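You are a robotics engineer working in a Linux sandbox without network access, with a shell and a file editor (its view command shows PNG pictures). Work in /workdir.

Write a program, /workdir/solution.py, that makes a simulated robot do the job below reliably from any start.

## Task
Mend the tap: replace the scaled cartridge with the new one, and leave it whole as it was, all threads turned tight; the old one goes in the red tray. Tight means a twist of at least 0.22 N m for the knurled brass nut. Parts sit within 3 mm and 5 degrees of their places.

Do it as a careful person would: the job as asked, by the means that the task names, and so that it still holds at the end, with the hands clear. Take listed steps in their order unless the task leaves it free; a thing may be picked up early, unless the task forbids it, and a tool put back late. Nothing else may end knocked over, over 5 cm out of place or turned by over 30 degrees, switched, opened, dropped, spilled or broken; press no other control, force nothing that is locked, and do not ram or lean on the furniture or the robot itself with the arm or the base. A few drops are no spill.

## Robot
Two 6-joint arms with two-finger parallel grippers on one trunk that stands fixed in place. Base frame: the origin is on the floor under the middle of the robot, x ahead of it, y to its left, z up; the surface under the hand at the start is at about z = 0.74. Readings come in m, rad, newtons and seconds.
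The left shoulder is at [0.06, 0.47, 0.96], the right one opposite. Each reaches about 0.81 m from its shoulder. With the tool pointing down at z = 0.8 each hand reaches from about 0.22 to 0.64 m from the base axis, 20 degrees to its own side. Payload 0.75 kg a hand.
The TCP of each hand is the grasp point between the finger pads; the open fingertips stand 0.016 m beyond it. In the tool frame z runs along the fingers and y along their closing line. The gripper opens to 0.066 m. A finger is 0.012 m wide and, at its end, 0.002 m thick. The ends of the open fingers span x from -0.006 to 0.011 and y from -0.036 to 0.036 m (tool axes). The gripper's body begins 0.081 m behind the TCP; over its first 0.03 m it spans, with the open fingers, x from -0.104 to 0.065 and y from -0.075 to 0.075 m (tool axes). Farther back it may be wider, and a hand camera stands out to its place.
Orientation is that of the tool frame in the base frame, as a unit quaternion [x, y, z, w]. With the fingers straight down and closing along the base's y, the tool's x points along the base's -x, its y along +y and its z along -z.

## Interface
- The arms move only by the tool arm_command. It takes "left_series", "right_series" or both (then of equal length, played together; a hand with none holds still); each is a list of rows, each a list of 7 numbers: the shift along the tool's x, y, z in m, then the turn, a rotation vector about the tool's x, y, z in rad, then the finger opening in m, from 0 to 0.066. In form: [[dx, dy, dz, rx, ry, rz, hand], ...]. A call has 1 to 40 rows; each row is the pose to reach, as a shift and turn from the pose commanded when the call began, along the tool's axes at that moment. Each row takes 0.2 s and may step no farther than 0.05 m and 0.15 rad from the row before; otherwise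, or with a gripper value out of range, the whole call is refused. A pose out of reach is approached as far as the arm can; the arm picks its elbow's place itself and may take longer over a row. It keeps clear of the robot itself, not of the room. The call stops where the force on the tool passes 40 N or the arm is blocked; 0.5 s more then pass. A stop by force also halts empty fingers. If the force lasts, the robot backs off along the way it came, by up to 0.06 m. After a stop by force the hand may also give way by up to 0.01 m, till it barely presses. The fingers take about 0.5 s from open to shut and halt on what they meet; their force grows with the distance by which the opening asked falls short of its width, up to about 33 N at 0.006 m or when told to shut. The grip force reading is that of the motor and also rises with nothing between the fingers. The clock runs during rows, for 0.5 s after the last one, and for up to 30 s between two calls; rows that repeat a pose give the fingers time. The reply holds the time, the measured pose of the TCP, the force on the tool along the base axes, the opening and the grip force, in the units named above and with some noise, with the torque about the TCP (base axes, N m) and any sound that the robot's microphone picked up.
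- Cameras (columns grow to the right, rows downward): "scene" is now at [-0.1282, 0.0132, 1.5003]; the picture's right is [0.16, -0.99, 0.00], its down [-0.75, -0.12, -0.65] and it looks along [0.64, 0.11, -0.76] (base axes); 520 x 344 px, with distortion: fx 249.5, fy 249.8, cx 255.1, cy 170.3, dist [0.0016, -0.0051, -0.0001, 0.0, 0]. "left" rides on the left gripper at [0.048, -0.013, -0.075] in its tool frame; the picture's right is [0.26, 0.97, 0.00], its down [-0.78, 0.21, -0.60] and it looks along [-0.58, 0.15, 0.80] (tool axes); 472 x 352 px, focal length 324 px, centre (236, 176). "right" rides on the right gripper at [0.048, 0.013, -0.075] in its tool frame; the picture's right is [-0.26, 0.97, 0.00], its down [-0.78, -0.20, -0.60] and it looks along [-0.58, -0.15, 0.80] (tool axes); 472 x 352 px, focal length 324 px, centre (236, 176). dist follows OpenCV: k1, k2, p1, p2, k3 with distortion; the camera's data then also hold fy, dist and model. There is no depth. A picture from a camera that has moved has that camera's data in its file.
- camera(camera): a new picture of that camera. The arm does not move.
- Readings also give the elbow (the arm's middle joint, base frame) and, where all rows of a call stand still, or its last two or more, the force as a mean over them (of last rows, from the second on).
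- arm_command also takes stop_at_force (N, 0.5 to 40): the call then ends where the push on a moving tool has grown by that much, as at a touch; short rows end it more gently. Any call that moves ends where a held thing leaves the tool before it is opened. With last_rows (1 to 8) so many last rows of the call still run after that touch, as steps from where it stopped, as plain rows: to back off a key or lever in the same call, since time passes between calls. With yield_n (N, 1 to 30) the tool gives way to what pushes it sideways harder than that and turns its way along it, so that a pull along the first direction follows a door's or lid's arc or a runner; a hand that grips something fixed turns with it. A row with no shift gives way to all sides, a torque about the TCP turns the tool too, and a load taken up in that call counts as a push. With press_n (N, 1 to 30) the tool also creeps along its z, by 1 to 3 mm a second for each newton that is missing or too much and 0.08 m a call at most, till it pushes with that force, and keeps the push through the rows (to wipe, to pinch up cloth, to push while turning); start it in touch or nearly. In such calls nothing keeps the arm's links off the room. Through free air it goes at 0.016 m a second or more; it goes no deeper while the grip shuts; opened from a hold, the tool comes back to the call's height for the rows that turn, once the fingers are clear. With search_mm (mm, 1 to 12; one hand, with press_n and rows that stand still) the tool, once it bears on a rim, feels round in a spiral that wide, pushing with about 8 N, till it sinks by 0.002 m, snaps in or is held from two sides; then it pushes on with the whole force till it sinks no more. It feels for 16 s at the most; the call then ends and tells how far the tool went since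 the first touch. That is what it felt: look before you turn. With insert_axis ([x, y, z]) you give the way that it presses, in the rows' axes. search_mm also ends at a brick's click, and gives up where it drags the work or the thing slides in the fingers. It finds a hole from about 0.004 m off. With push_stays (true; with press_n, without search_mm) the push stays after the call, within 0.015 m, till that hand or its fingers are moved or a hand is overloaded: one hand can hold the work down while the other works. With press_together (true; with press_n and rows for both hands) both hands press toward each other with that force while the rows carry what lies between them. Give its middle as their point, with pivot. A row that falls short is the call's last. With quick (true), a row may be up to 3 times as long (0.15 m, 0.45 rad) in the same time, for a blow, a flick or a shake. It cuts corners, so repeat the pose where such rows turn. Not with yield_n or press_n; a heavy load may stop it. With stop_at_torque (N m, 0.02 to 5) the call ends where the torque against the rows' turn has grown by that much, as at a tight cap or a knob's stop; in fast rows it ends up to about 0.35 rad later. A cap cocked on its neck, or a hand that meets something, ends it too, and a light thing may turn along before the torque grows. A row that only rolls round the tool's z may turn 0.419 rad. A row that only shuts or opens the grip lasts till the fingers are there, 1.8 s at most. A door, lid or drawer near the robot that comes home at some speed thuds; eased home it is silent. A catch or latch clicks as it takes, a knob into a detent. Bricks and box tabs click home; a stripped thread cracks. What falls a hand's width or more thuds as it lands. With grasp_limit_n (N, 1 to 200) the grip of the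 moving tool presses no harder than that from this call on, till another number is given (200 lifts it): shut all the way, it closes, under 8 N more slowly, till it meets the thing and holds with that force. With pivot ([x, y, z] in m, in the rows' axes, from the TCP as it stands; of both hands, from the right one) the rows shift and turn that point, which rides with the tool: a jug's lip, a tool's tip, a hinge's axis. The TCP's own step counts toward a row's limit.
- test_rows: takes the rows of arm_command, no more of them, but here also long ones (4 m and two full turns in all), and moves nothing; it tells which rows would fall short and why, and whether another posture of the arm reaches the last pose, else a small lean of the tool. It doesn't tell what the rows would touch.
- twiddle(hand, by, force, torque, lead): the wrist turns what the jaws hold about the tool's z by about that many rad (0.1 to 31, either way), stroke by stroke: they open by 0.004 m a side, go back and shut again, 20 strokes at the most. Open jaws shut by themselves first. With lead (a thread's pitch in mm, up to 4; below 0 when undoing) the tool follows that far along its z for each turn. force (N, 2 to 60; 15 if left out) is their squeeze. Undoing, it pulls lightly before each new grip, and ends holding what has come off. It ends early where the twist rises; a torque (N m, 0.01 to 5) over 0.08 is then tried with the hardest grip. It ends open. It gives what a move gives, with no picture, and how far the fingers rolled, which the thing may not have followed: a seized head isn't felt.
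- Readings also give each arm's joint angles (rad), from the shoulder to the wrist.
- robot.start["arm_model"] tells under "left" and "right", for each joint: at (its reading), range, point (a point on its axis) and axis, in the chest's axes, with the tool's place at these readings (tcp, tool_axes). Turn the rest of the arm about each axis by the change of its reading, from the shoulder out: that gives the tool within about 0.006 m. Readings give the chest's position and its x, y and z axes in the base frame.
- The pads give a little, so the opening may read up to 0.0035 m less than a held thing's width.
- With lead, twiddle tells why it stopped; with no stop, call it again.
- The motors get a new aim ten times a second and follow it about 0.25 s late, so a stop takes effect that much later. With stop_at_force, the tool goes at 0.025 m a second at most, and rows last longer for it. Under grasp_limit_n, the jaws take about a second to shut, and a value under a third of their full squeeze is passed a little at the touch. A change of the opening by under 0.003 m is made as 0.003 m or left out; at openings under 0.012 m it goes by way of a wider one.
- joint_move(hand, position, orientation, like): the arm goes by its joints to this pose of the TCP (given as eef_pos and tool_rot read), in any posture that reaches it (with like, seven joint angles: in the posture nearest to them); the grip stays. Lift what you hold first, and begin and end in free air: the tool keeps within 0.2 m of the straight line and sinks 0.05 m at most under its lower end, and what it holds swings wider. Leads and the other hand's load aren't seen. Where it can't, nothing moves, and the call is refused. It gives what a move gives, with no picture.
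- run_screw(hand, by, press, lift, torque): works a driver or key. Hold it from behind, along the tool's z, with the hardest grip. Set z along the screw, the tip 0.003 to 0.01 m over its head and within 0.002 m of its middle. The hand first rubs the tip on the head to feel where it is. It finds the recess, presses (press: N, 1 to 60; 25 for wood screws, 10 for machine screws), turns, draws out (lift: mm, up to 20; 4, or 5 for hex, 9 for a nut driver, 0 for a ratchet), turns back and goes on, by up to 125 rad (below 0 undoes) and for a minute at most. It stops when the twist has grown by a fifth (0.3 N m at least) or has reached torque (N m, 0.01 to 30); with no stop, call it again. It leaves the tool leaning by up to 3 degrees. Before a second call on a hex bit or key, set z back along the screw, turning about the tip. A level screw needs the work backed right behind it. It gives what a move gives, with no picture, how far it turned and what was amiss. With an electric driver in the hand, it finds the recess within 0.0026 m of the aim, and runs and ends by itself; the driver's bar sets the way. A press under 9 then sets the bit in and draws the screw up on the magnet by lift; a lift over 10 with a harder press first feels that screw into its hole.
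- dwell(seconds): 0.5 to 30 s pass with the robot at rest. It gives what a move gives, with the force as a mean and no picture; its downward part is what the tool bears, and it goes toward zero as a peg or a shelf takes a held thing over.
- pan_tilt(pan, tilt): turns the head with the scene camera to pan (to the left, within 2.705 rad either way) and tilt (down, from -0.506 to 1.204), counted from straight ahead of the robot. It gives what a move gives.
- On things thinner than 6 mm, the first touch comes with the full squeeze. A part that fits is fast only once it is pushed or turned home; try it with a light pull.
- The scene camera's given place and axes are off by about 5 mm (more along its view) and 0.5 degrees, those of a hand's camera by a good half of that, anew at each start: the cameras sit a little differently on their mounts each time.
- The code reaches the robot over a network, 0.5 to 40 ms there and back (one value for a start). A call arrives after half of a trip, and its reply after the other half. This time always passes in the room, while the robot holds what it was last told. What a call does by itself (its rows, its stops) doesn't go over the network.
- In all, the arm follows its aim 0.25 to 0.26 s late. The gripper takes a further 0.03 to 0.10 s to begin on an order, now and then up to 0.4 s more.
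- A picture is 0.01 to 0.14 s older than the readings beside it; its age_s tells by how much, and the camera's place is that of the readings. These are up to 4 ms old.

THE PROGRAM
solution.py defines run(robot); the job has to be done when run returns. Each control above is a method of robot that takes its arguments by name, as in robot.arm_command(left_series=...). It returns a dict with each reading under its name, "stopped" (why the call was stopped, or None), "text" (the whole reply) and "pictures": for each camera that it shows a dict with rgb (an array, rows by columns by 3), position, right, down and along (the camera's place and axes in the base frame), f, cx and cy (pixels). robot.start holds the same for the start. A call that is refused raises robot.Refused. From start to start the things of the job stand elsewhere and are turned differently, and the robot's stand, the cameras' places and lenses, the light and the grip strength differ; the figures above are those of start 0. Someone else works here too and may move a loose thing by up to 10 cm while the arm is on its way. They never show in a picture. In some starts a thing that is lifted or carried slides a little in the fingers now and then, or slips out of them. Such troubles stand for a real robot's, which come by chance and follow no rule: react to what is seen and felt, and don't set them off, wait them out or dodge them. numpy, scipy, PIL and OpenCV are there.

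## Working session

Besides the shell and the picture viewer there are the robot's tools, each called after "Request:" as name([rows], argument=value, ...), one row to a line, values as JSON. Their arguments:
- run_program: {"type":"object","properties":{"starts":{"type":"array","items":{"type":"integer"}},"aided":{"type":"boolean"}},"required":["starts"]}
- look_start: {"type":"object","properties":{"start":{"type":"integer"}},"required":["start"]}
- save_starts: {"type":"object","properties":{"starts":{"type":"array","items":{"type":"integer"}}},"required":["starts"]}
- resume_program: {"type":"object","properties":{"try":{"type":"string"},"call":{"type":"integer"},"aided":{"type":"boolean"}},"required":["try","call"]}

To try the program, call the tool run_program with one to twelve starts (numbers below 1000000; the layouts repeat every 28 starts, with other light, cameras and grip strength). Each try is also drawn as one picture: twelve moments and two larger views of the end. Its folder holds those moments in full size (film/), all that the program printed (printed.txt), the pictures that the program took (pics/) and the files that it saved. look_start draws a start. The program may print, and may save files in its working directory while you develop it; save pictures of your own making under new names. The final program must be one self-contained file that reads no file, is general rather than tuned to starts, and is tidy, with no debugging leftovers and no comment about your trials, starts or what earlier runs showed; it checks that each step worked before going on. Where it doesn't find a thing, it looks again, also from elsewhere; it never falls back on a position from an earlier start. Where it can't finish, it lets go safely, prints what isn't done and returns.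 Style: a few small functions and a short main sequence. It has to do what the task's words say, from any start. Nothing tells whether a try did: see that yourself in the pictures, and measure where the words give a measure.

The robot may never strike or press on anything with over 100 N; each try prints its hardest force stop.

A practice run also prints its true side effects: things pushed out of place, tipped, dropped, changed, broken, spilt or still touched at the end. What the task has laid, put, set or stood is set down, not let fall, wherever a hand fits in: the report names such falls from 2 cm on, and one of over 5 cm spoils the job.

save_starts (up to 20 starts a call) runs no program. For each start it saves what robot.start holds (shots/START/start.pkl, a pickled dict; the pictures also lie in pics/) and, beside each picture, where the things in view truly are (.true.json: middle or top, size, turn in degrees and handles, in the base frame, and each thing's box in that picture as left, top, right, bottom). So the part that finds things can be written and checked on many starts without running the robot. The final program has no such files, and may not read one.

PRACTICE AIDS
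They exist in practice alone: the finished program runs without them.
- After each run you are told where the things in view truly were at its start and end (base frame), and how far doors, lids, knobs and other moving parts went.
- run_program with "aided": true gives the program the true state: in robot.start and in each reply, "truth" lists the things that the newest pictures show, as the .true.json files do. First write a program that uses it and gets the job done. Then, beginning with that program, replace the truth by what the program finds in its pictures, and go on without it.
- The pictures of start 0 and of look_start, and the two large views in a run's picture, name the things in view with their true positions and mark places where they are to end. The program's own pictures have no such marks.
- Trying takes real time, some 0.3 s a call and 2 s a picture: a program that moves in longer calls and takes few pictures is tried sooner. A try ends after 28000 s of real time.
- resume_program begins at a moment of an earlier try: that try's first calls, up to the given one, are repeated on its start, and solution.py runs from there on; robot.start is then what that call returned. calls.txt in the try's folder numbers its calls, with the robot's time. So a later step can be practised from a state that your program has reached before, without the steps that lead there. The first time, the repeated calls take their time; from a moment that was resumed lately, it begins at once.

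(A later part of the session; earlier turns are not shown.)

Request:
run_program(starts=[5012,5013,5014,5015,5016,5017,5018,5019,5020,5021,5022,5023])

```text
start 5012: the program ran to its end; ended at 776 s after 535 calls; force stops 0; side effects: none; picture: runs/055_start5012/film.png
truly, at the start (base frame, m): new cartridge middle [0.29, -0.004, 0.774], turned 75.0 degrees; chrome shroud middle [0.412, 0.03, 0.831], turned -90.0 degrees; tap lever middle [0.378, 0.03, 0.866], turned -90.0 degrees; red tray top [0.349, 0.229, 0.744], turned -123.0 degrees; red tray middle [0.349, 0.229, 0.752], turned -123.0 degrees; leaflet middle [0.634, 0.014, 0.873], turned -97.0 degrees
truly, at the end (base frame, m): chrome shroud middle [0.412, 0.03, 0.831], turned -90.0 degrees; tap lever middle [0.378, 0.03, 0.866], turned -90.0 degrees; scaled cartridge middle [0.345, 0.227, 0.778], turned -129.0 degrees; red tray top [0.349, 0.229, 0.744], turned -123.0 degrees; valve head middle [0.337, 0.51, 0.767], turned -90.0 degrees; valve head middle [0.417, 0.47, 0.767], turned -90.0 degrees; valve head middle [0.417, 0.55, 0.767], turned -90.0 degrees; red tray middle [0.349, 0.229, 0.752], turned -123.0 degrees; air vent middle [0.507, 0.55, 0.783], turned -90.0 degrees; thermometer middle [0.507, 0.48, 0.76], turned -90.0 degrees; drilled block middle [0.507, 0.515, 0.751], turned -90.0 degrees
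truly, parts that move: element tester range dial turns from 0 (shut) to 150 (open) degrees: 0 at the start, 0 to 0 on the way, 0 at the end
The wrist reads a twist of 0.46 N m on the nut.
The tap is mended and the old cartridge is in the tray.

start 5013: the program ran to its end; ended at 750 s after 538 calls; force stops 0; side effects: none; picture: runs/055_start5013/film.png
truly, at the start (base frame, m): new cartridge middle [0.313, -0.123, 0.774], turned -94.0 degrees; chrome shroud middle [0.412, -0.02, 0.831], turned -90.0 degrees; tap lever middle [0.378, -0.02, 0.866], turned -90.0 degrees; red tray top [0.324, 0.133, 0.744], turned -67.0 degrees; red tray middle [0.324, 0.133, 0.752], turned -67.0 degrees; leaflet middle [0.653, -0.033, 0.873], turned -96.0 degrees
truly, at the end (base frame, m): chrome shroud middle [0.412, -0.02, 0.831], turned -91.0 degrees; tap lever middle [0.378, -0.019, 0.866], turned -91.0 degrees; scaled cartridge middle [0.322, 0.137, 0.778], turned -22.0 degrees; red tray top [0.324, 0.133, 0.744], turned -67.0 degrees; valve head middle [0.337, 0.46, 0.767], turned -90.0 degrees; valve head middle [0.417, 0.42, 0.767], turned -90.0 degrees; valve head middle [0.417, 0.5, 0.767], turned -90.0 degrees; air vent middle [0.507, 0.5, 0.783], turned -90.0 degrees; thermometer middle [0.507, 0.43, 0.76], turned -90.0 degrees; drilled block middle [0.507, 0.465, 0.751], turned -90.0 degrees; red tray middle [0.324, 0.133, 0.752], turned -67.0 degrees
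The wrist reads a twist of 0.45 N m on the nut.
The tap is mended and the old cartridge is in the tray.

start 5014: the program ran to its end; ended at 829 s after 591 calls; force stops 0; side effects: none; picture: runs/055_start5014/film.png
truly, at the start (base frame, m): new cartridge middle [0.409, -0.223, 0.774], turned -29.0 degrees; chrome shroud middle [0.383, -0.129, 0.831], turned -135.0 degrees; tap lever middle [0.359, -0.105, 0.866], turned -135.0 degrees; red tray top [0.48, 0.034, 0.744], turned -120.0 degrees; leaflet middle [0.533, -0.314, 0.873], turned -136.0 degrees; red tray middle [0.48, 0.034, 0.752], turned -120.0 degrees; valve head middle [0.698, 0.179, 0.767], turned -135.0 degrees
truly, at the end (base frame, m): chrome shroud middle [0.383, -0.129, 0.831], turned -136.0 degrees; tap lever middle [0.36, -0.104, 0.866], turned -136.0 degrees; scaled cartridge middle [0.473, 0.033, 0.778], turned -129.0 degrees; red tray top [0.48, 0.035, 0.744], turned -120.0 degrees; red tray middle [0.48, 0.035, 0.752], turned -120.0 degrees; leaflet middle [0.533, -0.314, 0.873], turned -136.0 degrees; valve head middle [0.698, 0.179, 0.767], turned -135.0 degrees; valve head middle [0.67, 0.264, 0.767], turned -135.0 degrees
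The nut has slipped from the fingers.
The wrist reads a twist of 0.45 N m on the nut.
The tap is mended and the old cartridge is in the tray.

start 5015: the program ran to its end; ended at 794 s after 588 calls; force stops 0; side effects: none; picture: runs/055_start5015/film.png
truly, at the start (base frame, m): new cartridge middle [0.512, -0.23, 0.774], turned -57.0 degrees; chrome shroud middle [0.462, -0.07, 0.831], turned -90.0 degrees; tap lever middle [0.428, -0.07, 0.866], turned -90.0 degrees; red tray top [0.411, 0.161, 0.744], turned -122.0 degrees; red tray middle [0.411, 0.161, 0.752], turned -122.0 degrees; valve head middle [0.467, 0.37, 0.767], turned -90.0 degrees; valve head middle [0.387, 0.41, 0.767], turned -90.0 degrees; thermometer middle [0.557, 0.38, 0.76], turned -90.0 degrees; leaflet middle [0.696, -0.109, 0.873], turned -88.0 degrees; valve head middle [0.467, 0.45, 0.767], turned -90.0 degrees
truly, at the end (base frame, m): chrome shroud middle [0.462, -0.07, 0.831], turned -91.0 degrees; tap lever middle [0.428, -0.07, 0.866], turned -91.0 degrees; scaled cartridge middle [0.401, 0.16, 0.778], turned -42.0 degrees; red tray top [0.411, 0.161, 0.744], turned -122.0 degrees; valve head middle [0.387, 0.41, 0.767], turned -90.0 degrees; valve head middle [0.467, 0.45, 0.767], turned -90.0 degrees; valve head middle [0.467, 0.37, 0.767], turned -90.0 degrees; air vent middle [0.557, 0.45, 0.783], turned -90.0 degrees; thermometer middle [0.557, 0.38, 0.76], turned -90.0 degrees; drilled block middle [0.557, 0.415, 0.751], turned -90.0 degrees
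The wrist reads a twist of 0.55 N m on the nut.
The tap is mended and the old cartridge is in the tray.

start 5016: the program ran to its end; ended at 834 s after 624 calls; force stops 0; side effects: none; picture: runs/055_start5016/film.png
truly, at the start (base frame, m): new cartridge middle [0.367, -0.047, 0.774], turned 16.0 degrees; chrome shroud middle [0.512, 0.08, 0.831], turned -90.0 degrees; tap lever middle [0.478, 0.08, 0.866], turned -90.0 degrees; red tray top [0.463, 0.261, 0.744], turned -66.0 degrees; red tray middle [0.463, 0.261, 0.752], turned -66.0 degrees; leaflet middle [0.727, 0.194, 0.873], turned -93.0 degrees
truly, at the end (base frame, m): chrome shroud middle [0.512, 0.08, 0.831], turned -91.0 degrees; tap lever middle [0.478, 0.079, 0.866], turned -89.0 degrees; scaled cartridge middle [0.456, 0.257, 0.778], turned -117.0 degrees; red tray top [0.463, 0.261, 0.744], turned -66.0 degrees; valve head middle [0.437, 0.56, 0.767], turned -90.0 degrees; valve head middle [0.517, 0.52, 0.767], turned -90.0 degrees; red tray middle [0.463, 0.261, 0.752], turned -66.0 degrees; valve head middle [0.517, 0.6, 0.767], turned -90.0 degrees
The wrist reads a twist of 0.45 N m on the nut.
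The tap is mended and the old cartridge is in the tray.

start 5017: the program ran to its end; ended at 744 s after 553 calls; force stops 0; side effects: none; picture: runs/055_start5017/film.png
truly, at the start (base frame, m): new cartridge middle [0.389, -0.038, 0.774], turned -38.0 degrees; chrome shroud middle [0.412, 0.13, 0.831], turned -90.0 degrees; tap lever middle [0.378, 0.13, 0.866], turned -90.0 degrees; red tray top [0.331, 0.256, 0.744], turned -120.0 degrees; red tray middle [0.331, 0.256, 0.752], turned -120.0 degrees; leaflet middle [0.651, 0.215, 0.873], turned -94.0 degrees; valve head middle [0.417, 0.57, 0.767], turned -90.0 degrees; thermometer middle [0.507, 0.58, 0.76], turned -90.0 degrees; valve head middle [0.337, 0.61, 0.767], turned -90.0 degrees
truly, at the end (base frame, m): chrome shroud middle [0.412, 0.13, 0.831], turned -89.0 degrees; tap lever middle [0.378, 0.129, 0.866], turned -88.0 degrees; scaled cartridge middle [0.329, 0.254, 0.778], turned -128.0 degrees; red tray top [0.331, 0.256, 0.744], turned -120.0 degrees; valve head middle [0.337, 0.61, 0.767], turned -90.0 degrees; valve head middle [0.417, 0.57, 0.767], turned -90.0 degrees; red tray middle [0.331, 0.256, 0.752], turned -120.0 degrees; valve head middle [0.417, 0.65, 0.767], turned -90.0 degrees; thermometer middle [0.507, 0.58, 0.76], turned -90.0 degrees; air vent middle [0.507, 0.65, 0.783], turned -90.0 degrees; drilled block middle [0.507, 0.615, 0.751], turned -90.0 degrees
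The wrist reads a twist of 0.55 N m on the nut.
The tap is mended and the old cartridge is in the tray.

start 5018: the program ran to its end; ended at 741 s after 531 calls; force stops 0; side effects: none; picture: runs/055_start5018/film.png
truly, at the start (base frame, m): new cartridge middle [0.429, -0.136, 0.774], turned -18.0 degrees; chrome shroud middle [0.362, -0.02, 0.831], turned -90.0 degrees; tap lever middle [0.328, -0.02, 0.866], turned -90.0 degrees; red tray top [0.356, 0.161, 0.744], turned -104.0 degrees; red tray middle [0.356, 0.161, 0.752], turned -104.0 degrees; leaflet middle [0.592, 0.046, 0.873], turned -90.0 degrees
truly, at the end (base frame, m): new cartridge middle [0.361, -0.02, 0.834], turned -90.0 degrees; chrome shroud middle [0.362, -0.02, 0.831], turned -90.0 degrees; tap lever middle [0.328, -0.02, 0.866], turned -90.0 degrees; scaled cartridge middle [0.345, 0.155, 0.778], turned -111.0 degrees; red tray top [0.356, 0.161, 0.744], turned -104.0 degrees; valve head middle [0.287, 0.46, 0.767], turned -90.0 degrees; valve head middle [0.367, 0.42, 0.767], turned -90.0 degrees; valve head middle [0.367, 0.5, 0.767], turned -90.0 degrees; air vent middle [0.457, 0.5, 0.783], turned -90.0 degrees; thermometer middle [0.457, 0.43, 0.76], turned -90.0 degrees; drilled block middle [0.457, 0.465, 0.751], turned -90.0 degrees; red tray middle [0.356, 0.161, 0.752], turned -104.0 degrees
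The wrist reads a twist of 0.48 N m on the nut.
The tap is mended and the old cartridge is in the tray.

start 5019: the program ran to its end; ended at 872 s after 624 calls; force stops 0; side effects: none; picture: runs/055_start5019/film.png
truly, at the start (base frame, m): new cartridge middle [0.284, -0.097, 0.774], turned 42.0 degrees; chrome shroud middle [0.412, -0.07, 0.831], turned -90.0 degrees; tap lever middle [0.378, -0.07, 0.866], turned -90.0 degrees; red tray top [0.335, 0.156, 0.744], turned -81.0 degrees; red tray middle [0.335, 0.156, 0.752], turned -81.0 degrees; leaflet middle [0.63, -0.138, 0.873], turned -84.0 degrees
truly, at the end (base frame, m): chrome shroud middle [0.412, -0.07, 0.831], turned -89.0 degrees; tap lever middle [0.378, -0.07, 0.866], turned -90.0 degrees; scaled cartridge middle [0.329, 0.158, 0.778], turned -113.0 degrees; red tray top [0.335, 0.156, 0.744], turned -81.0 degrees; valve head middle [0.337, 0.41, 0.767], turned -90.0 degrees; valve head middle [0.417, 0.45, 0.767], turned -90.0 degrees; valve head middle [0.417, 0.37, 0.767], turned -90.0 degrees; air vent middle [0.507, 0.45, 0.783], turned -90.0 degrees; thermometer middle [0.507, 0.38, 0.76], turned -90.0 degrees; drilled block middle [0.507, 0.415, 0.751], turned -90.0 degrees; red tray middle [0.335, 0.156, 0.752], turned -81.0 degrees
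The wrist reads a twist of 0.47 N m on the nut.
The tap is mended and the old cartridge is in the tray.

start 5020: the program ran to its end; ended at 795 s after 563 calls; force stops 0; side effects: none; picture: runs/055_start5020/film.png
truly, at the start (base frame, m): new cartridge middle [0.335, -0.129, 0.774], turned 60.0 degrees; chrome shroud middle [0.462, 0.08, 0.831], turned -90.0 degrees; tap lever middle [0.428, 0.08, 0.866], turned -90.0 degrees; red tray top [0.395, 0.3, 0.744], turned -115.0 degrees; leaflet middle [0.657, 0.027, 0.873], turned -95.0 degrees; red tray middle [0.395, 0.3, 0.752], turned -115.0 degrees
truly, at the end (base frame, m): chrome shroud middle [0.462, 0.08, 0.831], turned -90.0 degrees; tap lever middle [0.428, 0.08, 0.866], turned -90.0 degrees; scaled cartridge middle [0.383, 0.295, 0.778], turned -118.0 degrees; red tray top [0.396, 0.3, 0.744], turned -115.0 degrees; red tray middle [0.396, 0.3, 0.752], turned -115.0 degrees; valve head middle [0.387, 0.56, 0.767], turned -90.0 degrees; valve head middle [0.467, 0.52, 0.767], turned -90.0 degrees; valve head middle [0.467, 0.6, 0.767], turned -90.0 degrees; drilled block middle [0.557, 0.565, 0.751], turned -90.0 degrees; air vent middle [0.557, 0.6, 0.783], turned -90.0 degrees
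truly, parts that move: element tester range dial turns from 0 (shut) to 150 (open) degrees: 0 at the start, 0 to 0 on the way, 0 at the end
The wrist reads a twist of 0.46 N m on the nut.
The tap is mended and the old cartridge is in the tray.

start 5021: the program ran to its end; ended at 839 s after 576 calls; force stops 0; side effects: none; picture: runs/055_start5021/film.png
truly, at the start (base frame, m): new cartridge middle [0.411, -0.146, 0.774], turned 159.0 degrees; chrome shroud middle [0.462, 0.03, 0.831], turned -90.0 degrees; tap lever middle [0.428, 0.03, 0.866], turned -90.0 degrees; red tray top [0.349, 0.232, 0.744], turned -95.0 degrees; red tray middle [0.349, 0.232, 0.752], turned -95.0 degrees; valve head middle [0.467, 0.47, 0.767], turned -90.0 degrees; valve head middle [0.387, 0.51, 0.767], turned -90.0 degrees; leaflet middle [0.681, 0.11, 0.873], turned -98.0 degrees; thermometer middle [0.557, 0.48, 0.76], turned -90.0 degrees
truly, at the end (base frame, m): chrome shroud middle [0.462, 0.03, 0.831], turned -90.0 degrees; tap lever middle [0.428, 0.029, 0.866], turned -89.0 degrees; scaled cartridge middle [0.337, 0.232, 0.778], turned -132.0 degrees; red tray top [0.349, 0.232, 0.744], turned -95.0 degrees; red tray middle [0.349, 0.232, 0.752], turned -95.0 degrees; valve head middle [0.467, 0.47, 0.767], turned -90.0 degrees; valve head middle [0.387, 0.51, 0.767], turned -90.0 degrees; thermometer middle [0.557, 0.48, 0.76], turned -90.0 degrees; valve head middle [0.467, 0.55, 0.767], turned -90.0 degrees; drilled block middle [0.557, 0.515, 0.751], turned -90.0 degrees; air vent middle [0.557, 0.55, 0.783], turned -90.0 degrees; leaflet middle [0.681, 0.11, 0.873], turned -98.0 degrees
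The wrist reads a twist of 0.47 N m on the nut.
The tap is mended and the old cartridge is in the tray.

start 5022: the program ran to its end; ended at 760 s after 539 calls; force stops 0; side effects: none; picture: runs/055_start5022/film.png
truly, at the start (base frame, m): new cartridge middle [0.365, -0.301, 0.774], turned 124.0 degrees; chrome shroud middle [0.462, -0.07, 0.831], turned -90.0 degrees; tap lever middle [0.428, -0.07, 0.866], turned -90.0 degrees; red tray top [0.392, 0.142, 0.744], turned -114.0 degrees; red tray middle [0.392, 0.142, 0.752], turned -114.0 degrees; valve head middle [0.467, 0.37, 0.767], turned -90.0 degrees; valve head middle [0.387, 0.41, 0.767], turned -90.0 degrees; leaflet middle [0.666, -0.077, 0.873], turned -93.0 degrees; thermometer middle [0.557, 0.38, 0.76], turned -90.0 degrees; valve head middle [0.467, 0.45, 0.767], turned -90.0 degrees
truly, at the end (base frame, m): chrome shroud middle [0.462, -0.07, 0.831], turned -90.0 degrees; tap lever middle [0.428, -0.07, 0.866], turned -90.0 degrees; scaled cartridge middle [0.381, 0.135, 0.778], turned -27.0 degrees; red tray top [0.392, 0.142, 0.744], turned -114.0 degrees; valve head middle [0.387, 0.41, 0.767], turned -90.0 degrees; valve head middle [0.467, 0.45, 0.767], turned -90.0 degrees; valve head middle [0.467, 0.37, 0.767], turned -90.0 degrees; air vent middle [0.557, 0.45, 0.783], turned -90.0 degrees; thermometer middle [0.557, 0.38, 0.76], turned -90.0 degrees; drilled block middle [0.557, 0.415, 0.751], turned -90.0 degrees
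The wrist reads a twist of 0.46 N m on the nut.
The tap is mended and the old cartridge is in the tray.

start 5023: the program ran to its end; ended at 792 s after 568 calls; force stops 0; side effects: none; picture: runs/055_start5023/film.png
truly, at the start (base frame, m): new cartridge middle [0.299, -0.161, 0.774], turned -164.0 degrees; chrome shroud middle [0.412, -0.07, 0.831], turned -90.0 degrees; tap lever middle [0.378, -0.07, 0.866], turned -90.0 degrees; red tray top [0.374, 0.145, 0.744], turned -104.0 degrees; red tray middle [0.374, 0.145, 0.752], turned -104.0 degrees; valve head middle [0.417, 0.37, 0.767], turned -90.0 degrees; leaflet middle [0.623, -0.03, 0.873], turned -85.0 degrees; valve head middle [0.337, 0.41, 0.767], turned -90.0 degrees; thermometer middle [0.507, 0.38, 0.76], turned -90.0 degrees; valve head middle [0.417, 0.45, 0.767], turned -90.0 degrees; drilled block middle [0.507, 0.415, 0.751], turned -90.0 degrees; air vent middle [0.507, 0.45, 0.783], turned -90.0 degrees
truly, at the end (base frame, m): chrome shroud middle [0.412, -0.07, 0.831], turned -89.0 degrees; tap lever middle [0.378, -0.07, 0.866], turned -90.0 degrees; scaled cartridge middle [0.364, 0.146, 0.778], turned 154.0 degrees; red tray top [0.374, 0.145, 0.744], turned -104.0 degrees; valve head middle [0.337, 0.41, 0.767], turned -90.0 degrees; valve head middle [0.417, 0.45, 0.767], turned -90.0 degrees; valve head middle [0.417, 0.37, 0.767], turned -90.0 degrees; air vent middle [0.507, 0.45, 0.783], turned -90.0 degrees; thermometer middle [0.507, 0.38, 0.76], turned -90.0 degrees; drilled block middle [0.507, 0.415, 0.751], turned -90.0 degrees; red tray middle [0.374, 0.145, 0.752], turned -104.0 degrees
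The wrist reads a twist of 0.44 N m on the nut.
The tap is mended and the old cartridge is in the tray.
```

```bash
cd /workdir && cmp solution.py final_055.py && echo same && wc -l solution.py && ls runs | tail -15 && cat runs/055_start5014/printed.txt
```

```text
same
1645 solution.py
054_start5009
054_start5010
054_start5011
055_start5012
055_start5013
055_start5014
055_start5015
055_start5016
055_start5017
055_start5018
055_start5019
055_start5020
055_start5021
055_start5022
055_start5023
The nut has slipped from the fingers.
The wrist reads a twist of 0.45 N m on the nut.
The tap is mended and the old cartridge is in the tray.
```

View /workdir/runs/055_start5014/film.png

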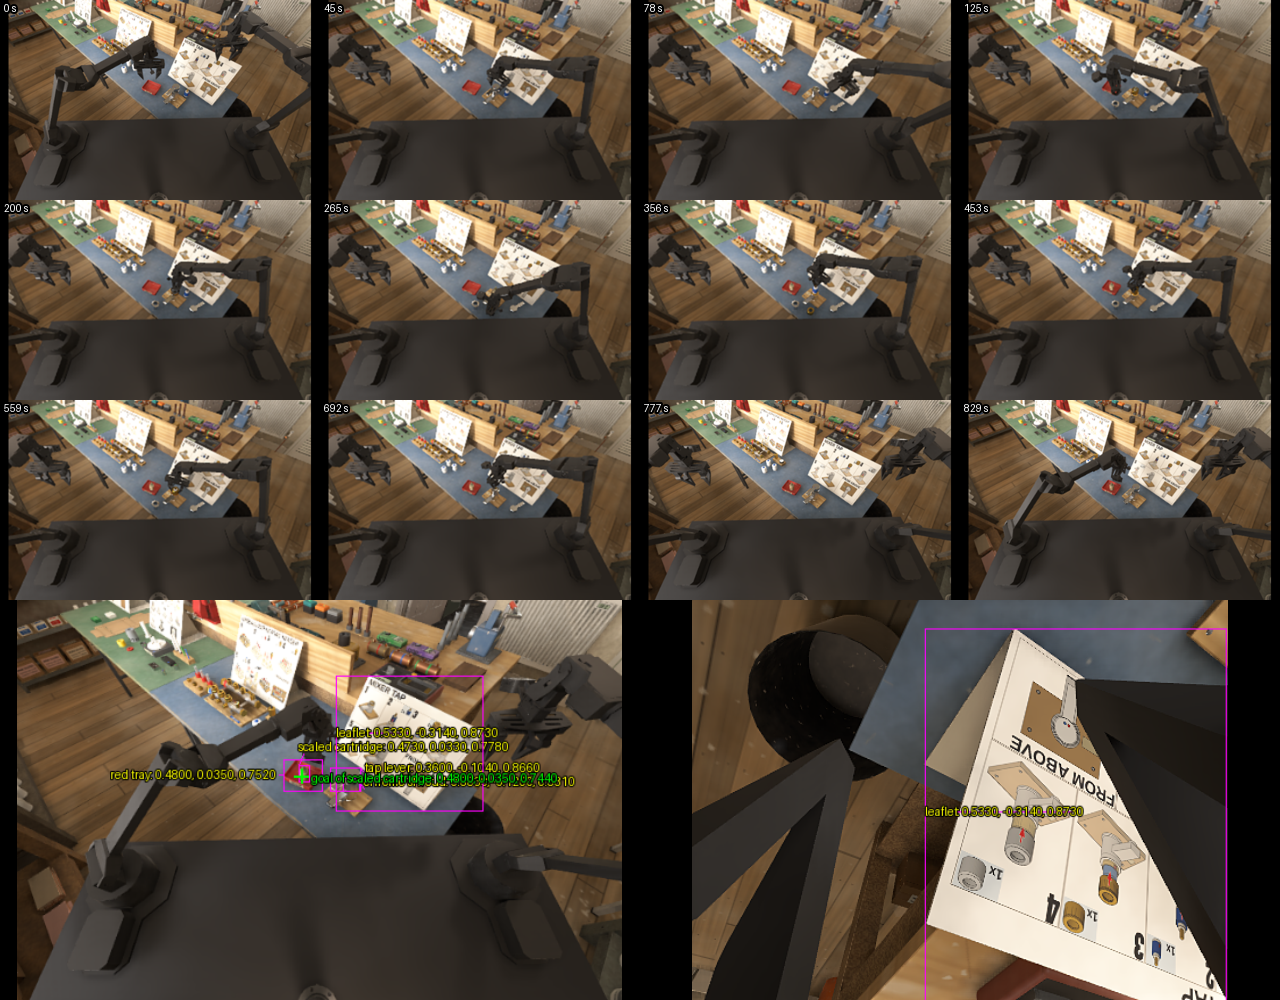

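Request:
run_program(starts=[5024,5025,5026,5027,5028,5029,5030,5031,5032,5033,5034,5035])

```text
start 5024: the program ran to its end; ended at 694 s after 508 calls; force stops 0; side effects: none; picture: runs/056_start5024/film.png
truly, at the start (base frame, m): new cartridge middle [0.534, -0.191, 0.774], turned 7.0 degrees; chrome shroud middle [0.462, -0.22, 0.831], turned -90.0 degrees; tap lever middle [0.428, -0.22, 0.866], turned -90.0 degrees; red tray top [0.349, -0.022, 0.744], turned -104.0 degrees; red tray middle [0.349, -0.022, 0.752], turned -104.0 degrees; valve head middle [0.467, 0.22, 0.767], turned -90.0 degrees; valve head middle [0.387, 0.26, 0.767], turned -90.0 degrees; thermometer middle [0.557, 0.23, 0.76], turned -90.0 degrees; valve head middle [0.467, 0.3, 0.767], turned -90.0 degrees; drilled block middle [0.557, 0.265, 0.751], turned -90.0 degrees; air vent middle [0.557, 0.3, 0.783], turned -90.0 degrees; leaflet middle [0.694, -0.27, 0.873], turned -86.0 degrees
truly, at the end (base frame, m): chrome shroud middle [0.462, -0.22, 0.831], turned -90.0 degrees; tap lever middle [0.428, -0.22, 0.866], turned -90.0 degrees; scaled cartridge middle [0.348, -0.017, 0.778], turned -33.0 degrees; red tray top [0.349, -0.022, 0.744], turned -104.0 degrees; valve head middle [0.387, 0.26, 0.767], turned -90.0 degrees; valve head middle [0.467, 0.3, 0.767], turned -90.0 degrees; valve head middle [0.467, 0.22, 0.767], turned -90.0 degrees; air vent middle [0.557, 0.3, 0.783], turned -90.0 degrees
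The wrist reads a twist of 0.47 N m on the nut.
The tap is mended and the old cartridge is in the tray.

start 5025: the program ran to its end; ended at 786 s after 566 calls; force stops 0; side effects: none; picture: runs/056_start5025/film.png
truly, at the start (base frame, m): new cartridge middle [0.277, -0.219, 0.774], turned 107.0 degrees; chrome shroud middle [0.412, -0.07, 0.831], turned -90.0 degrees; tap lever middle [0.378, -0.07, 0.866], turned -90.0 degrees; red tray top [0.391, 0.169, 0.744], turned -108.0 degrees; red tray middle [0.391, 0.169, 0.752], turned -108.0 degrees; leaflet middle [0.612, -0.001, 0.873], turned -85.0 degrees; valve head middle [0.417, 0.37, 0.767], turned -90.0 degrees; valve head middle [0.337, 0.41, 0.767], turned -90.0 degrees; thermometer middle [0.507, 0.38, 0.76], turned -90.0 degrees; valve head middle [0.417, 0.45, 0.767], turned -90.0 degrees
truly, at the end (base frame, m): chrome shroud middle [0.412, -0.07, 0.831], turned -90.0 degrees; tap lever middle [0.378, -0.069, 0.866], turned -91.0 degrees; scaled cartridge middle [0.395, 0.168, 0.778], turned -132.0 degrees; red tray top [0.391, 0.169, 0.744], turned -108.0 degrees; valve head middle [0.337, 0.41, 0.767], turned -90.0 degrees; valve head middle [0.417, 0.45, 0.767], turned -90.0 degrees; valve head middle [0.417, 0.37, 0.767], turned -90.0 degrees; air vent middle [0.507, 0.45, 0.783], turned -90.0 degrees; thermometer middle [0.507, 0.38, 0.76], turned -90.0 degrees; drilled block middle [0.507, 0.415, 0.751], turned -90.0 degrees; red tray middle [0.391, 0.169, 0.752], turned -108.0 degrees
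The wrist reads a twist of 0.45 N m on the nut.
The tap is mended and the old cartridge is in the tray.

start 5026: the program ran to its end; ended at 810 s after 568 calls; force stops 0; side effects: none; picture: runs/056_start5026/film.png
truly, at the start (base frame, m): new cartridge middle [0.44, -0.247, 0.774], turned 22.0 degrees; chrome shroud middle [0.462, -0.07, 0.831], turned -90.0 degrees; tap lever middle [0.428, -0.07, 0.866], turned -90.0 degrees; red tray top [0.466, 0.122, 0.744], turned -96.0 degrees; red tray middle [0.466, 0.122, 0.752], turned -96.0 degrees; valve head middle [0.467, 0.37, 0.767], turned -90.0 degrees; valve head middle [0.387, 0.41, 0.767], turned -90.0 degrees; leaflet middle [0.664, -0.129, 0.873], turned -88.0 degrees; thermometer middle [0.557, 0.38, 0.76], turned -90.0 degrees; valve head middle [0.467, 0.45, 0.767], turned -90.0 degrees
truly, at the end (base frame, m): chrome shroud middle [0.462, -0.07, 0.831], turned -89.0 degrees; tap lever middle [0.428, -0.072, 0.866], turned -88.0 degrees; scaled cartridge middle [0.458, 0.123, 0.778], turned -41.0 degrees; red tray top [0.466, 0.122, 0.744], turned -96.0 degrees; valve head middle [0.387, 0.41, 0.767], turned -90.0 degrees; valve head middle [0.467, 0.45, 0.767], turned -90.0 degrees; valve head middle [0.467, 0.37, 0.767], turned -90.0 degrees; air vent middle [0.557, 0.45, 0.783], turned -90.0 degrees; thermometer middle [0.557, 0.38, 0.76], turned -90.0 degrees; drilled block middle [0.557, 0.415, 0.751], turned -90.0 degrees
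The wrist reads a twist of 0.52 N m on the nut.
The tap is mended and the old cartridge is in the tray.

start 5027: the program ran to its end; ended at 766 s after 522 calls; force stops 0; side effects: none; picture: runs/056_start5027/film.png
truly, at the start (base frame, m): new cartridge middle [0.322, -0.138, 0.774], turned 124.0 degrees; chrome shroud middle [0.412, 0.03, 0.831], turned -90.0 degrees; tap lever middle [0.378, 0.03, 0.866], turned -90.0 degrees; red tray top [0.429, 0.245, 0.744], turned -115.0 degrees; red tray middle [0.429, 0.245, 0.752], turned -115.0 degrees; leaflet middle [0.654, -0.028, 0.873], turned -95.0 degrees; valve head middle [0.417, 0.47, 0.767], turned -90.0 degrees; valve head middle [0.337, 0.51, 0.767], turned -90.0 degrees; thermometer middle [0.507, 0.48, 0.76], turned -90.0 degrees; valve head middle [0.417, 0.55, 0.767], turned -90.0 degrees; drilled block middle [0.507, 0.515, 0.751], turned -90.0 degrees
truly, at the end (base frame, m): chrome shroud middle [0.412, 0.03, 0.831], turned -90.0 degrees; tap lever middle [0.378, 0.03, 0.866], turned -91.0 degrees; scaled cartridge middle [0.428, 0.242, 0.778], turned -121.0 degrees; red tray top [0.429, 0.245, 0.744], turned -115.0 degrees; valve head middle [0.337, 0.51, 0.767], turned -90.0 degrees; valve head middle [0.417, 0.47, 0.767], turned -90.0 degrees; valve head middle [0.417, 0.55, 0.767], turned -90.0 degrees; air vent middle [0.507, 0.55, 0.783], turned -90.0 degrees; thermometer middle [0.507, 0.48, 0.76], turned -90.0 degrees; drilled block middle [0.507, 0.515, 0.751], turned -90.0 degrees; red tray middle [0.429, 0.245, 0.752], turned -115.0 degrees
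truly, parts that move: element tester range dial turns from 0 (shut) to 150 (open) degrees: 0 at the start, 0 to 0 on the way, 0 at the end
The wrist reads a twist of 0.43 N m on the nut.
The tap is mended and the old cartridge is in the tray.

start 5028: the program ran to its end; ended at 794 s after 556 calls; force stops 0; side effects: none; picture: runs/056_start5028/film.png
truly, at the start (base frame, m): new cartridge middle [0.311, -0.12, 0.774], turned 119.0 degrees; chrome shroud middle [0.412, 0.03, 0.831], turned -90.0 degrees; tap lever middle [0.378, 0.03, 0.866], turned -90.0 degrees; red tray top [0.322, 0.166, 0.744], turned -114.0 degrees; red tray middle [0.322, 0.166, 0.752], turned -114.0 degrees; leaflet middle [0.606, -0.061, 0.873], turned -97.0 degrees; valve head middle [0.417, 0.47, 0.767], turned -90.0 degrees; valve head middle [0.337, 0.51, 0.767], turned -90.0 degrees; thermometer middle [0.507, 0.48, 0.76], turned -90.0 degrees; valve head middle [0.417, 0.55, 0.767], turned -90.0 degrees; drilled block middle [0.507, 0.515, 0.751], turned -90.0 degrees; air vent middle [0.507, 0.55, 0.783], turned -90.0 degrees
truly, at the end (base frame, m): chrome shroud middle [0.412, 0.03, 0.831], turned -90.0 degrees; tap lever middle [0.378, 0.03, 0.866], turned -91.0 degrees; scaled cartridge middle [0.313, 0.167, 0.778], turned -139.0 degrees; red tray top [0.322, 0.166, 0.744], turned -114.0 degrees; valve head middle [0.337, 0.51, 0.767], turned -90.0 degrees; valve head middle [0.417, 0.47, 0.767], turned -90.0 degrees; valve head middle [0.417, 0.55, 0.767], turned -90.0 degrees; air vent middle [0.507, 0.55, 0.783], turned -90.0 degrees; thermometer middle [0.507, 0.48, 0.76], turned -90.0 degrees; drilled block middle [0.507,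 0.515, 0.751], turned -90.0 degrees; red tray middle [0.322, 0.166, 0.752], turned -114.0 degrees
truly, parts that move: element tester range dial turns from 0 (shut) to 150 (open) degrees: 0 at the start, 0 to 0 on the way, 0 at the end
The wrist reads a twist of 0.46 N m on the nut.
The tap is mended and the old cartridge is in the tray.

start 5029: the program ran to its end; ended at 832 s after 626 calls; force stops 0; side effects: none; picture: runs/056_start5029/film.png
truly, at the start (base frame, m): new cartridge middle [0.458, -0.158, 0.774], turned -126.0 degrees; chrome shroud middle [0.412, -0.02, 0.831], turned -90.0 degrees; tap lever middle [0.378, -0.02, 0.866], turned -90.0 degrees; red tray top [0.323, 0.131, 0.744], turned -83.0 degrees; red tray middle [0.323, 0.131, 0.752], turned -83.0 degrees; leaflet middle [0.654, -0.007, 0.873], turned -92.0 degrees; valve head middle [0.417, 0.42, 0.767], turned -90.0 degrees; valve head middle [0.337, 0.46, 0.767], turned -90.0 degrees; thermometer middle [0.507, 0.43, 0.76], turned -90.0 degrees
truly, at the end (base frame, m): chrome shroud middle [0.412, -0.02, 0.831], turned -89.0 degrees; tap lever middle [0.378, -0.019, 0.866], turned -91.0 degrees; scaled cartridge middle [0.316, 0.136, 0.778], turned -23.0 degrees; red tray top [0.323, 0.131, 0.744], turned -83.0 degrees; valve head middle [0.337, 0.46, 0.767], turned -90.0 degrees; valve head middle [0.417, 0.42, 0.767], turned -90.0 degrees; valve head middle [0.417, 0.5, 0.767], turned -90.0 degrees; air vent middle [0.507, 0.5, 0.783], turned -90.0 degrees; thermometer middle [0.507, 0.43, 0.76], turned -90.0 degrees; drilled block middle [0.507, 0.465, 0.751], turned -90.0 degrees; red tray middle [0.323, 0.131, 0.752], turned -83.0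 degrees
The wrist reads a twist of 0.46 N m on the nut.
The tap is mended and the old cartridge is in the tray.

start 5030: the program ran to its end; ended at 1400 s after 772 calls; force stops 0; side effects: ufh head1 tipped; ufh head1 was pushed out of place; picture: runs/056_start5030/film.png
truly, at the start (base frame, m): new cartridge middle [0.29, 0.09, 0.774], turned -71.0 degrees; chrome shroud middle [0.412, 0.13, 0.831], turned -90.0 degrees; tap lever middle [0.378, 0.13, 0.866], turned -90.0 degrees; red tray top [0.321, 0.324, 0.744], turned -100.0 degrees; red tray middle [0.321, 0.324, 0.752], turned -100.0 degrees; valve head middle [0.417, 0.57, 0.767], turned -90.0 degrees; valve head middle [0.337, 0.61, 0.767], turned -90.0 degrees; leaflet middle [0.579, 0.143, 0.873], turned -90.0 degrees; thermometer middle [0.507, 0.58, 0.76], turned -90.0 degrees; valve head middle [0.417, 0.65, 0.767], turned -90.0 degrees; air vent middle [0.507, 0.65, 0.783], turned -90.0 degrees; drilled block middle [0.507, 0.615, 0.751], turned -90.0 degrees
truly, at the end (base frame, m): chrome shroud middle [0.412, 0.13, 0.831], turned -92.0 degrees; tap lever middle [0.378, 0.13, 0.866], turned -90.0 degrees; scaled cartridge middle [0.318, 0.326, 0.778], turned -119.0 degrees; red tray top [0.32, 0.325, 0.744], turned -101.0 degrees; red tray middle [0.32, 0.325, 0.752], turned -101.0 degrees; valve head middle [0.365, 0.583, 0.767], turned -83.0 degrees; valve head middle [0.439, 0.533, 0.76], turned -152.0 degrees; valve head middle [0.417, 0.65, 0.767], turned -90.0 degrees; thermometer middle [0.507, 0.58, 0.76], turned -90.0 degrees; air vent middle [0.507, 0.65, 0.783], turned -90.0 degrees; drilled block middle [0.507, 0.615, 0.751], turned -90.0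 degrees
The old cartridge has slipped from the fingers.
The wrist reads a twist of 0.46 N m on the nut.
The tap is mended and the old cartridge is in the tray.

start 5031: the program ran to its end; ended at 754 s after 552 calls; force stops 1, the hardest at 40 N; side effects: none; picture: runs/056_start5031/film.png
truly, at the start (base frame, m): new cartridge middle [0.367, 0.091, 0.774], turned 117.0 degrees; chrome shroud middle [0.462, 0.03, 0.831], turned -90.0 degrees; tap lever middle [0.428, 0.03, 0.866], turned -90.0 degrees; red tray top [0.446, 0.237, 0.744], turned -121.0 degrees; red tray middle [0.446, 0.237, 0.752], turned -121.0 degrees; valve head middle [0.467, 0.47, 0.767], turned -90.0 degrees; valve head middle [0.387, 0.51, 0.767], turned -90.0 degrees; leaflet middle [0.645, -0.004, 0.873], turned -92.0 degrees; thermometer middle [0.557, 0.48, 0.76], turned -90.0 degrees; valve head middle [0.467, 0.55, 0.767], turned -90.0 degrees; air vent middle [0.557, 0.55, 0.783], turned -90.0 degrees; drilled block middle [0.557, 0.515, 0.751], turned -90.0 degrees
truly, at the end (base frame, m): chrome shroud middle [0.462, 0.03, 0.831], turned -92.0 degrees; tap lever middle [0.428, 0.029, 0.866], turned -88.0 degrees; scaled cartridge middle [0.444, 0.235, 0.778], turned -121.0 degrees; red tray top [0.446, 0.237, 0.744], turned -121.0 degrees; valve head middle [0.387, 0.51, 0.767], turned -90.0 degrees; valve head middle [0.467, 0.47, 0.767], turned -90.0 degrees; valve head middle [0.467, 0.55, 0.767], turned -90.0 degrees; red tray middle [0.446, 0.237, 0.752], turned -121.0 degrees; air vent middle [0.557, 0.55, 0.783], turned -90.0 degrees; thermometer middle [0.557, 0.48, 0.76], turned -90.0 degrees; drilled block middle [0.557,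 0.515, 0.751], turned -90.0 degrees
truly, parts that move: element tester range dial turns from 0 (shut) to 150 (open) degrees: 0 at the start, 0 to 0 on the way, 0 at the end
The wrist reads a twist of 0.45 N m on the nut.
The tap is mended and the old cartridge is in the tray.

start 5032: the program ran to its end; ended at 719 s after 532 calls; force stops 0; side effects: none; picture: runs/056_start5032/film.png
truly, at the start (base frame, m): new cartridge middle [0.389, -0.047, 0.774], turned -175.0 degrees; chrome shroud middle [0.512, 0.08, 0.831], turned -90.0 degrees; tap lever middle [0.478, 0.08, 0.866], turned -90.0 degrees; red tray top [0.491, 0.253, 0.744], turned -102.0 degrees; red tray middle [0.491, 0.253, 0.752], turned -102.0 degrees
truly, at the end (base frame, m): chrome shroud middle [0.512, 0.08, 0.831], turned -91.0 degrees; tap lever middle [0.478, 0.082, 0.866], turned -93.0 degrees; scaled cartridge middle [0.485, 0.251, 0.778], turned -117.0 degrees; red tray top [0.491, 0.253, 0.744], turned -102.0 degrees; valve head middle [0.437, 0.56, 0.767], turned -90.0 degrees; valve head middle [0.517, 0.52, 0.767], turned -90.0 degrees; valve head middle [0.517, 0.6, 0.767], turned -90.0 degrees; red tray middle [0.491, 0.253, 0.752], turned -102.0 degrees
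The wrist reads a twist of 0.49 N m on the nut.
The tap is mended and the old cartridge is in the tray.

start 5033: the program ran to its end; ended at 820 s after 598 calls; force stops 0; side effects: none; picture: runs/056_start5033/film.png
truly, at the start (base frame, m): new cartridge middle [0.384, -0.175, 0.774], turned 7.0 degrees; chrome shroud middle [0.362, -0.02, 0.831], turned -90.0 degrees; tap lever middle [0.328, -0.02, 0.866], turned -90.0 degrees; red tray top [0.343, 0.209, 0.744], turned -102.0 degrees; red tray middle [0.343, 0.209, 0.752], turned -102.0 degrees; leaflet middle [0.566, 0.096, 0.873], turned -81.0 degrees; valve head middle [0.367, 0.42, 0.767], turned -90.0 degrees; valve head middle [0.287, 0.46, 0.767], turned -90.0 degrees; thermometer middle [0.457, 0.43, 0.76], turned -90.0 degrees
truly, at the end (base frame, m): chrome shroud middle [0.362, -0.02, 0.831], turned -91.0 degrees; tap lever middle [0.328, -0.019, 0.866], turned -91.0 degrees; scaled cartridge middle [0.343, 0.209, 0.778], turned -134.0 degrees; red tray top [0.343, 0.209, 0.744], turned -102.0 degrees; valve head middle [0.287, 0.46, 0.767], turned -90.0 degrees; valve head middle [0.367, 0.42, 0.767], turned -90.0 degrees; valve head middle [0.367, 0.5, 0.767], turned -90.0 degrees; air vent middle [0.457, 0.5, 0.783], turned -90.0 degrees; thermometer middle [0.457, 0.43, 0.76], turned -90.0 degrees; drilled block middle [0.457, 0.465, 0.751], turned -90.0 degrees; red tray middle [0.343, 0.209, 0.752], turned -102.0 degrees
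The new cartridge has slipped from the fingers.
The wrist reads a twist of 0.43 N m on the nut.
The tap is mended and the old cartridge is in the tray.

start 5034: the program ran to its end; ended at 712 s after 523 calls; force stops 0; side effects: none; picture: runs/056_start5034/film.png
truly, at the start (base frame, m): new cartridge middle [0.515, -0.224, 0.774], turned 50.0 degrees; chrome shroud middle [0.462, -0.07, 0.831], turned -90.0 degrees; tap lever middle [0.428, -0.07, 0.866], turned -90.0 degrees; red tray top [0.364, 0.092, 0.744], turned -121.0 degrees; red tray middle [0.364, 0.092, 0.752], turned -121.0 degrees; valve head middle [0.467, 0.37, 0.767], turned -90.0 degrees; valve head middle [0.387, 0.41, 0.767], turned -90.0 degrees; thermometer middle [0.557, 0.38, 0.76], turned -90.0 degrees
truly, at the end (base frame, m): chrome shroud middle [0.462, -0.07, 0.831], turned -94.0 degrees; tap lever middle [0.428, -0.07, 0.866], turned -91.0 degrees; scaled cartridge middle [0.357, 0.097, 0.778], turned -28.0 degrees; red tray top [0.364, 0.092, 0.744], turned -121.0 degrees; valve head middle [0.387, 0.41, 0.767], turned -90.0 degrees; valve head middle [0.467, 0.45, 0.767], turned -90.0 degrees; valve head middle [0.467, 0.37, 0.767], turned -90.0 degrees; air vent middle [0.557, 0.45, 0.783], turned -90.0 degrees; thermometer middle [0.557, 0.38, 0.76], turned -90.0 degrees; drilled block middle [0.557, 0.415, 0.751], turned -90.0 degrees
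The wrist reads a twist of 0.45 N m on the nut.
The tap is mended and the old cartridge is in the tray.

start 5035: the program ran to its end; ended at 745 s after 540 calls; force stops 0; side effects: none; picture: runs/056_start5035/film.png
truly, at the start (base frame, m): new cartridge middle [0.328, -0.099, 0.774], turned 51.0 degrees; chrome shroud middle [0.412, -0.02, 0.831], turned -90.0 degrees; tap lever middle [0.378, -0.02, 0.866], turned -90.0 degrees; red tray top [0.343, 0.162, 0.744], turned -76.0 degrees; red tray middle [0.343, 0.162, 0.752], turned -76.0 degrees; leaflet middle [0.638, 0.075, 0.873], turned -96.0 degrees; valve head middle [0.417, 0.42, 0.767], turned -90.0 degrees; valve head middle [0.337, 0.46, 0.767], turned -90.0 degrees
truly, at the end (base frame, m): chrome shroud middle [0.412, -0.02, 0.831], turned -91.0 degrees; tap lever middle [0.378, -0.02, 0.866], turned -90.0 degrees; scaled cartridge middle [0.33, 0.155, 0.778], turned -24.0 degrees; red tray top [0.343, 0.162, 0.744], turned -76.0 degrees; valve head middle [0.337, 0.46, 0.767], turned -90.0 degrees; valve head middle [0.417, 0.42, 0.767], turned -90.0 degrees; valve head middle [0.417, 0.5, 0.767], turned -90.0 degrees; air vent middle [0.507, 0.5, 0.783], turned -90.0 degrees; thermometer middle [0.507, 0.43, 0.76], turned -90.0 degrees; drilled block middle [0.507, 0.465, 0.751], turned -90.0 degrees; red tray middle [0.343, 0.162, 0.752], turned -76.0 degrees
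The wrist reads a twist of 0.43 N m on the nut.
The tap is mended and the old cartridge is in the tray.
```

View /workdir/runs/056_start5030/film.png

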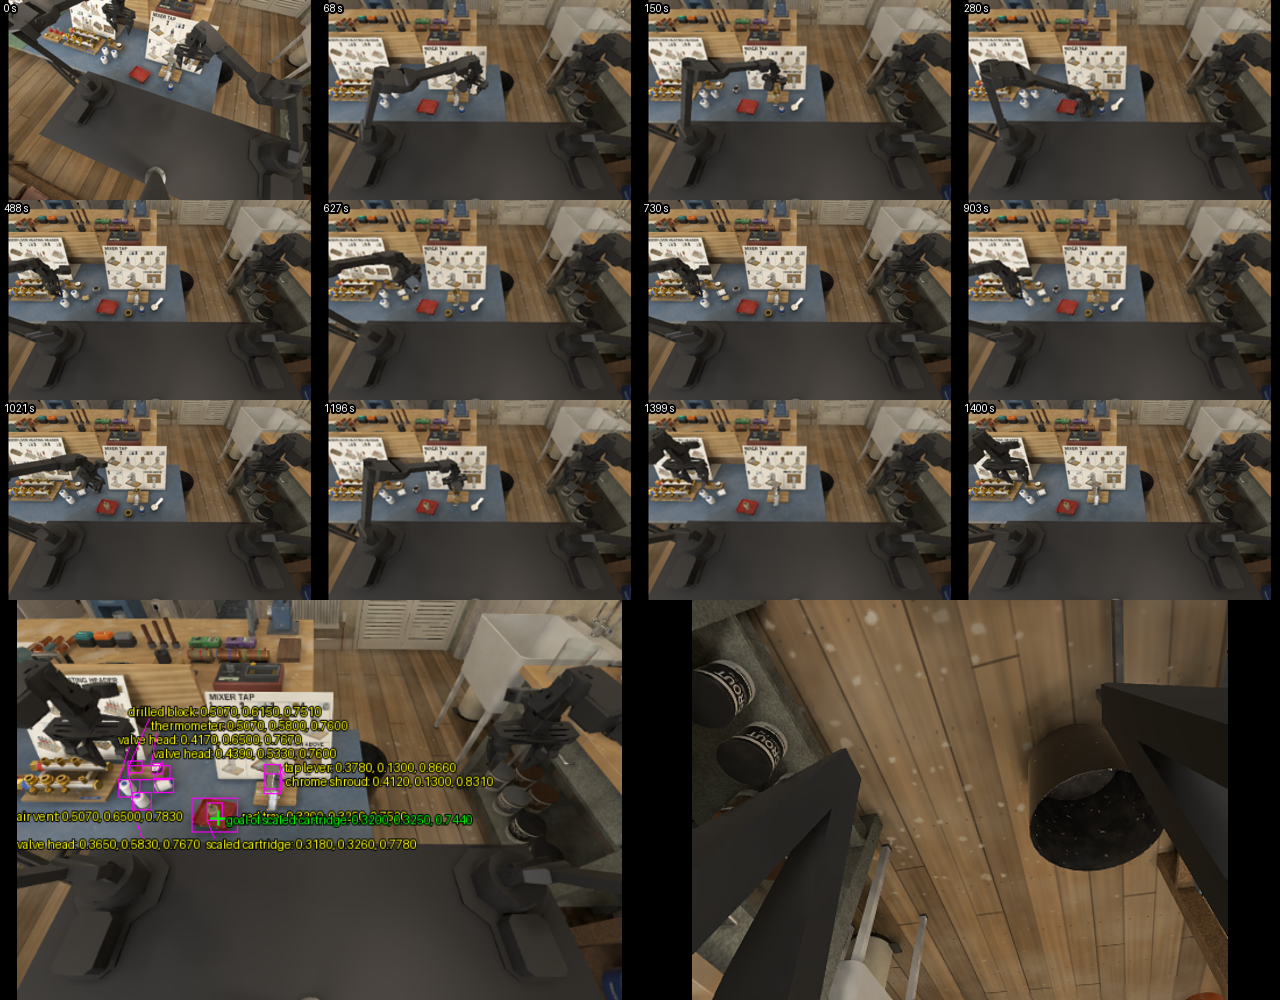

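```bash
cd /workdir && ls && cat final.py && ls runs/056_start5030 && ls runs/056_start5030/pics | wc -l && head -5 runs/056_start5030/calls.txt
```

```text
arm1.py
cases.pkl
dev1.py
dev2.py
dev3.py
dev4.py
dev5.py
dev6.py
dev7.py
devlib.py
devlog.py
ed.py
exp1.py
exp2.py
exp3.py
exp4.py
exp5.py
exp6.py
exp7.py
exp8.py
exp9.py
final.py
final_054.py
final_055.py
kin.py
lib0.py
lifts.py
m.png
mk.py
mont.py
old_b_arm.py
p1.py
p10.py
p11.py
p12.py
p13.py
p14.py
p15.py
p16.py
p17.py
p18.py
p19.py
p2.py
p20.py
p21.py
p22.py
p23.py
p24.py
p25.py
p3.py
p4.py
p5.py
p6.py
p7.py
p8.py
p9.py
pics
runs
scenes.py
shots
show.py
solution.py
src
src_c10
src_c4
src_c6
src_c7
src_c8
src_c9
src_old
start0
stops.py
t1.py
t10.py
t11.py
t12.py
t13.py
t14.py
t2.py
t20.py
t21.py
t22.py
t3.py
t30.py
t31.py
t32.py
t33.py
t34.py
t35.py
t36.py
t37.py
t38.py
t39.py
t4.py
t40.py
t41.py
t42.py
t43.py
t44.py
t45.py
t46.py
t47.py
t48.py
t49.py
t5.py
t50.py
t51.py
t52.py
t53.py
t6.py
t60.py
t61.py
t62.py
t63.py
t64.py
t65.py
t66.py
t67.py
t68.py
t69.py
t7.py
t70.py
t71.py
t72.py
t73.py
t74.py
t8.py
t9.py
tab.py
tab2.py
v
import glob
src=''.join(open(f).read().rstrip('\n')+'\n\n\n' for f in sorted(glob.glob('/workdir/src/*.py')))
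out=''.join(l for l in src.splitlines(True) if '# DEV' not in l).rstrip('\n')+'\n'
compile(out,'solution.py','exec'); open('/workdir/solution.py','w').write(out); print(len(out.splitlines()),'lines; longest',max(map(len,out.splitlines())))
calls.txt
film
film.png
pics
printed.txt
solution.py
274
1 1.1 s joint_move
2 3.4 s joint_move
3 4.4 s dwell
4 5.7 s pan_tilt
5 7.2 s dwell
```

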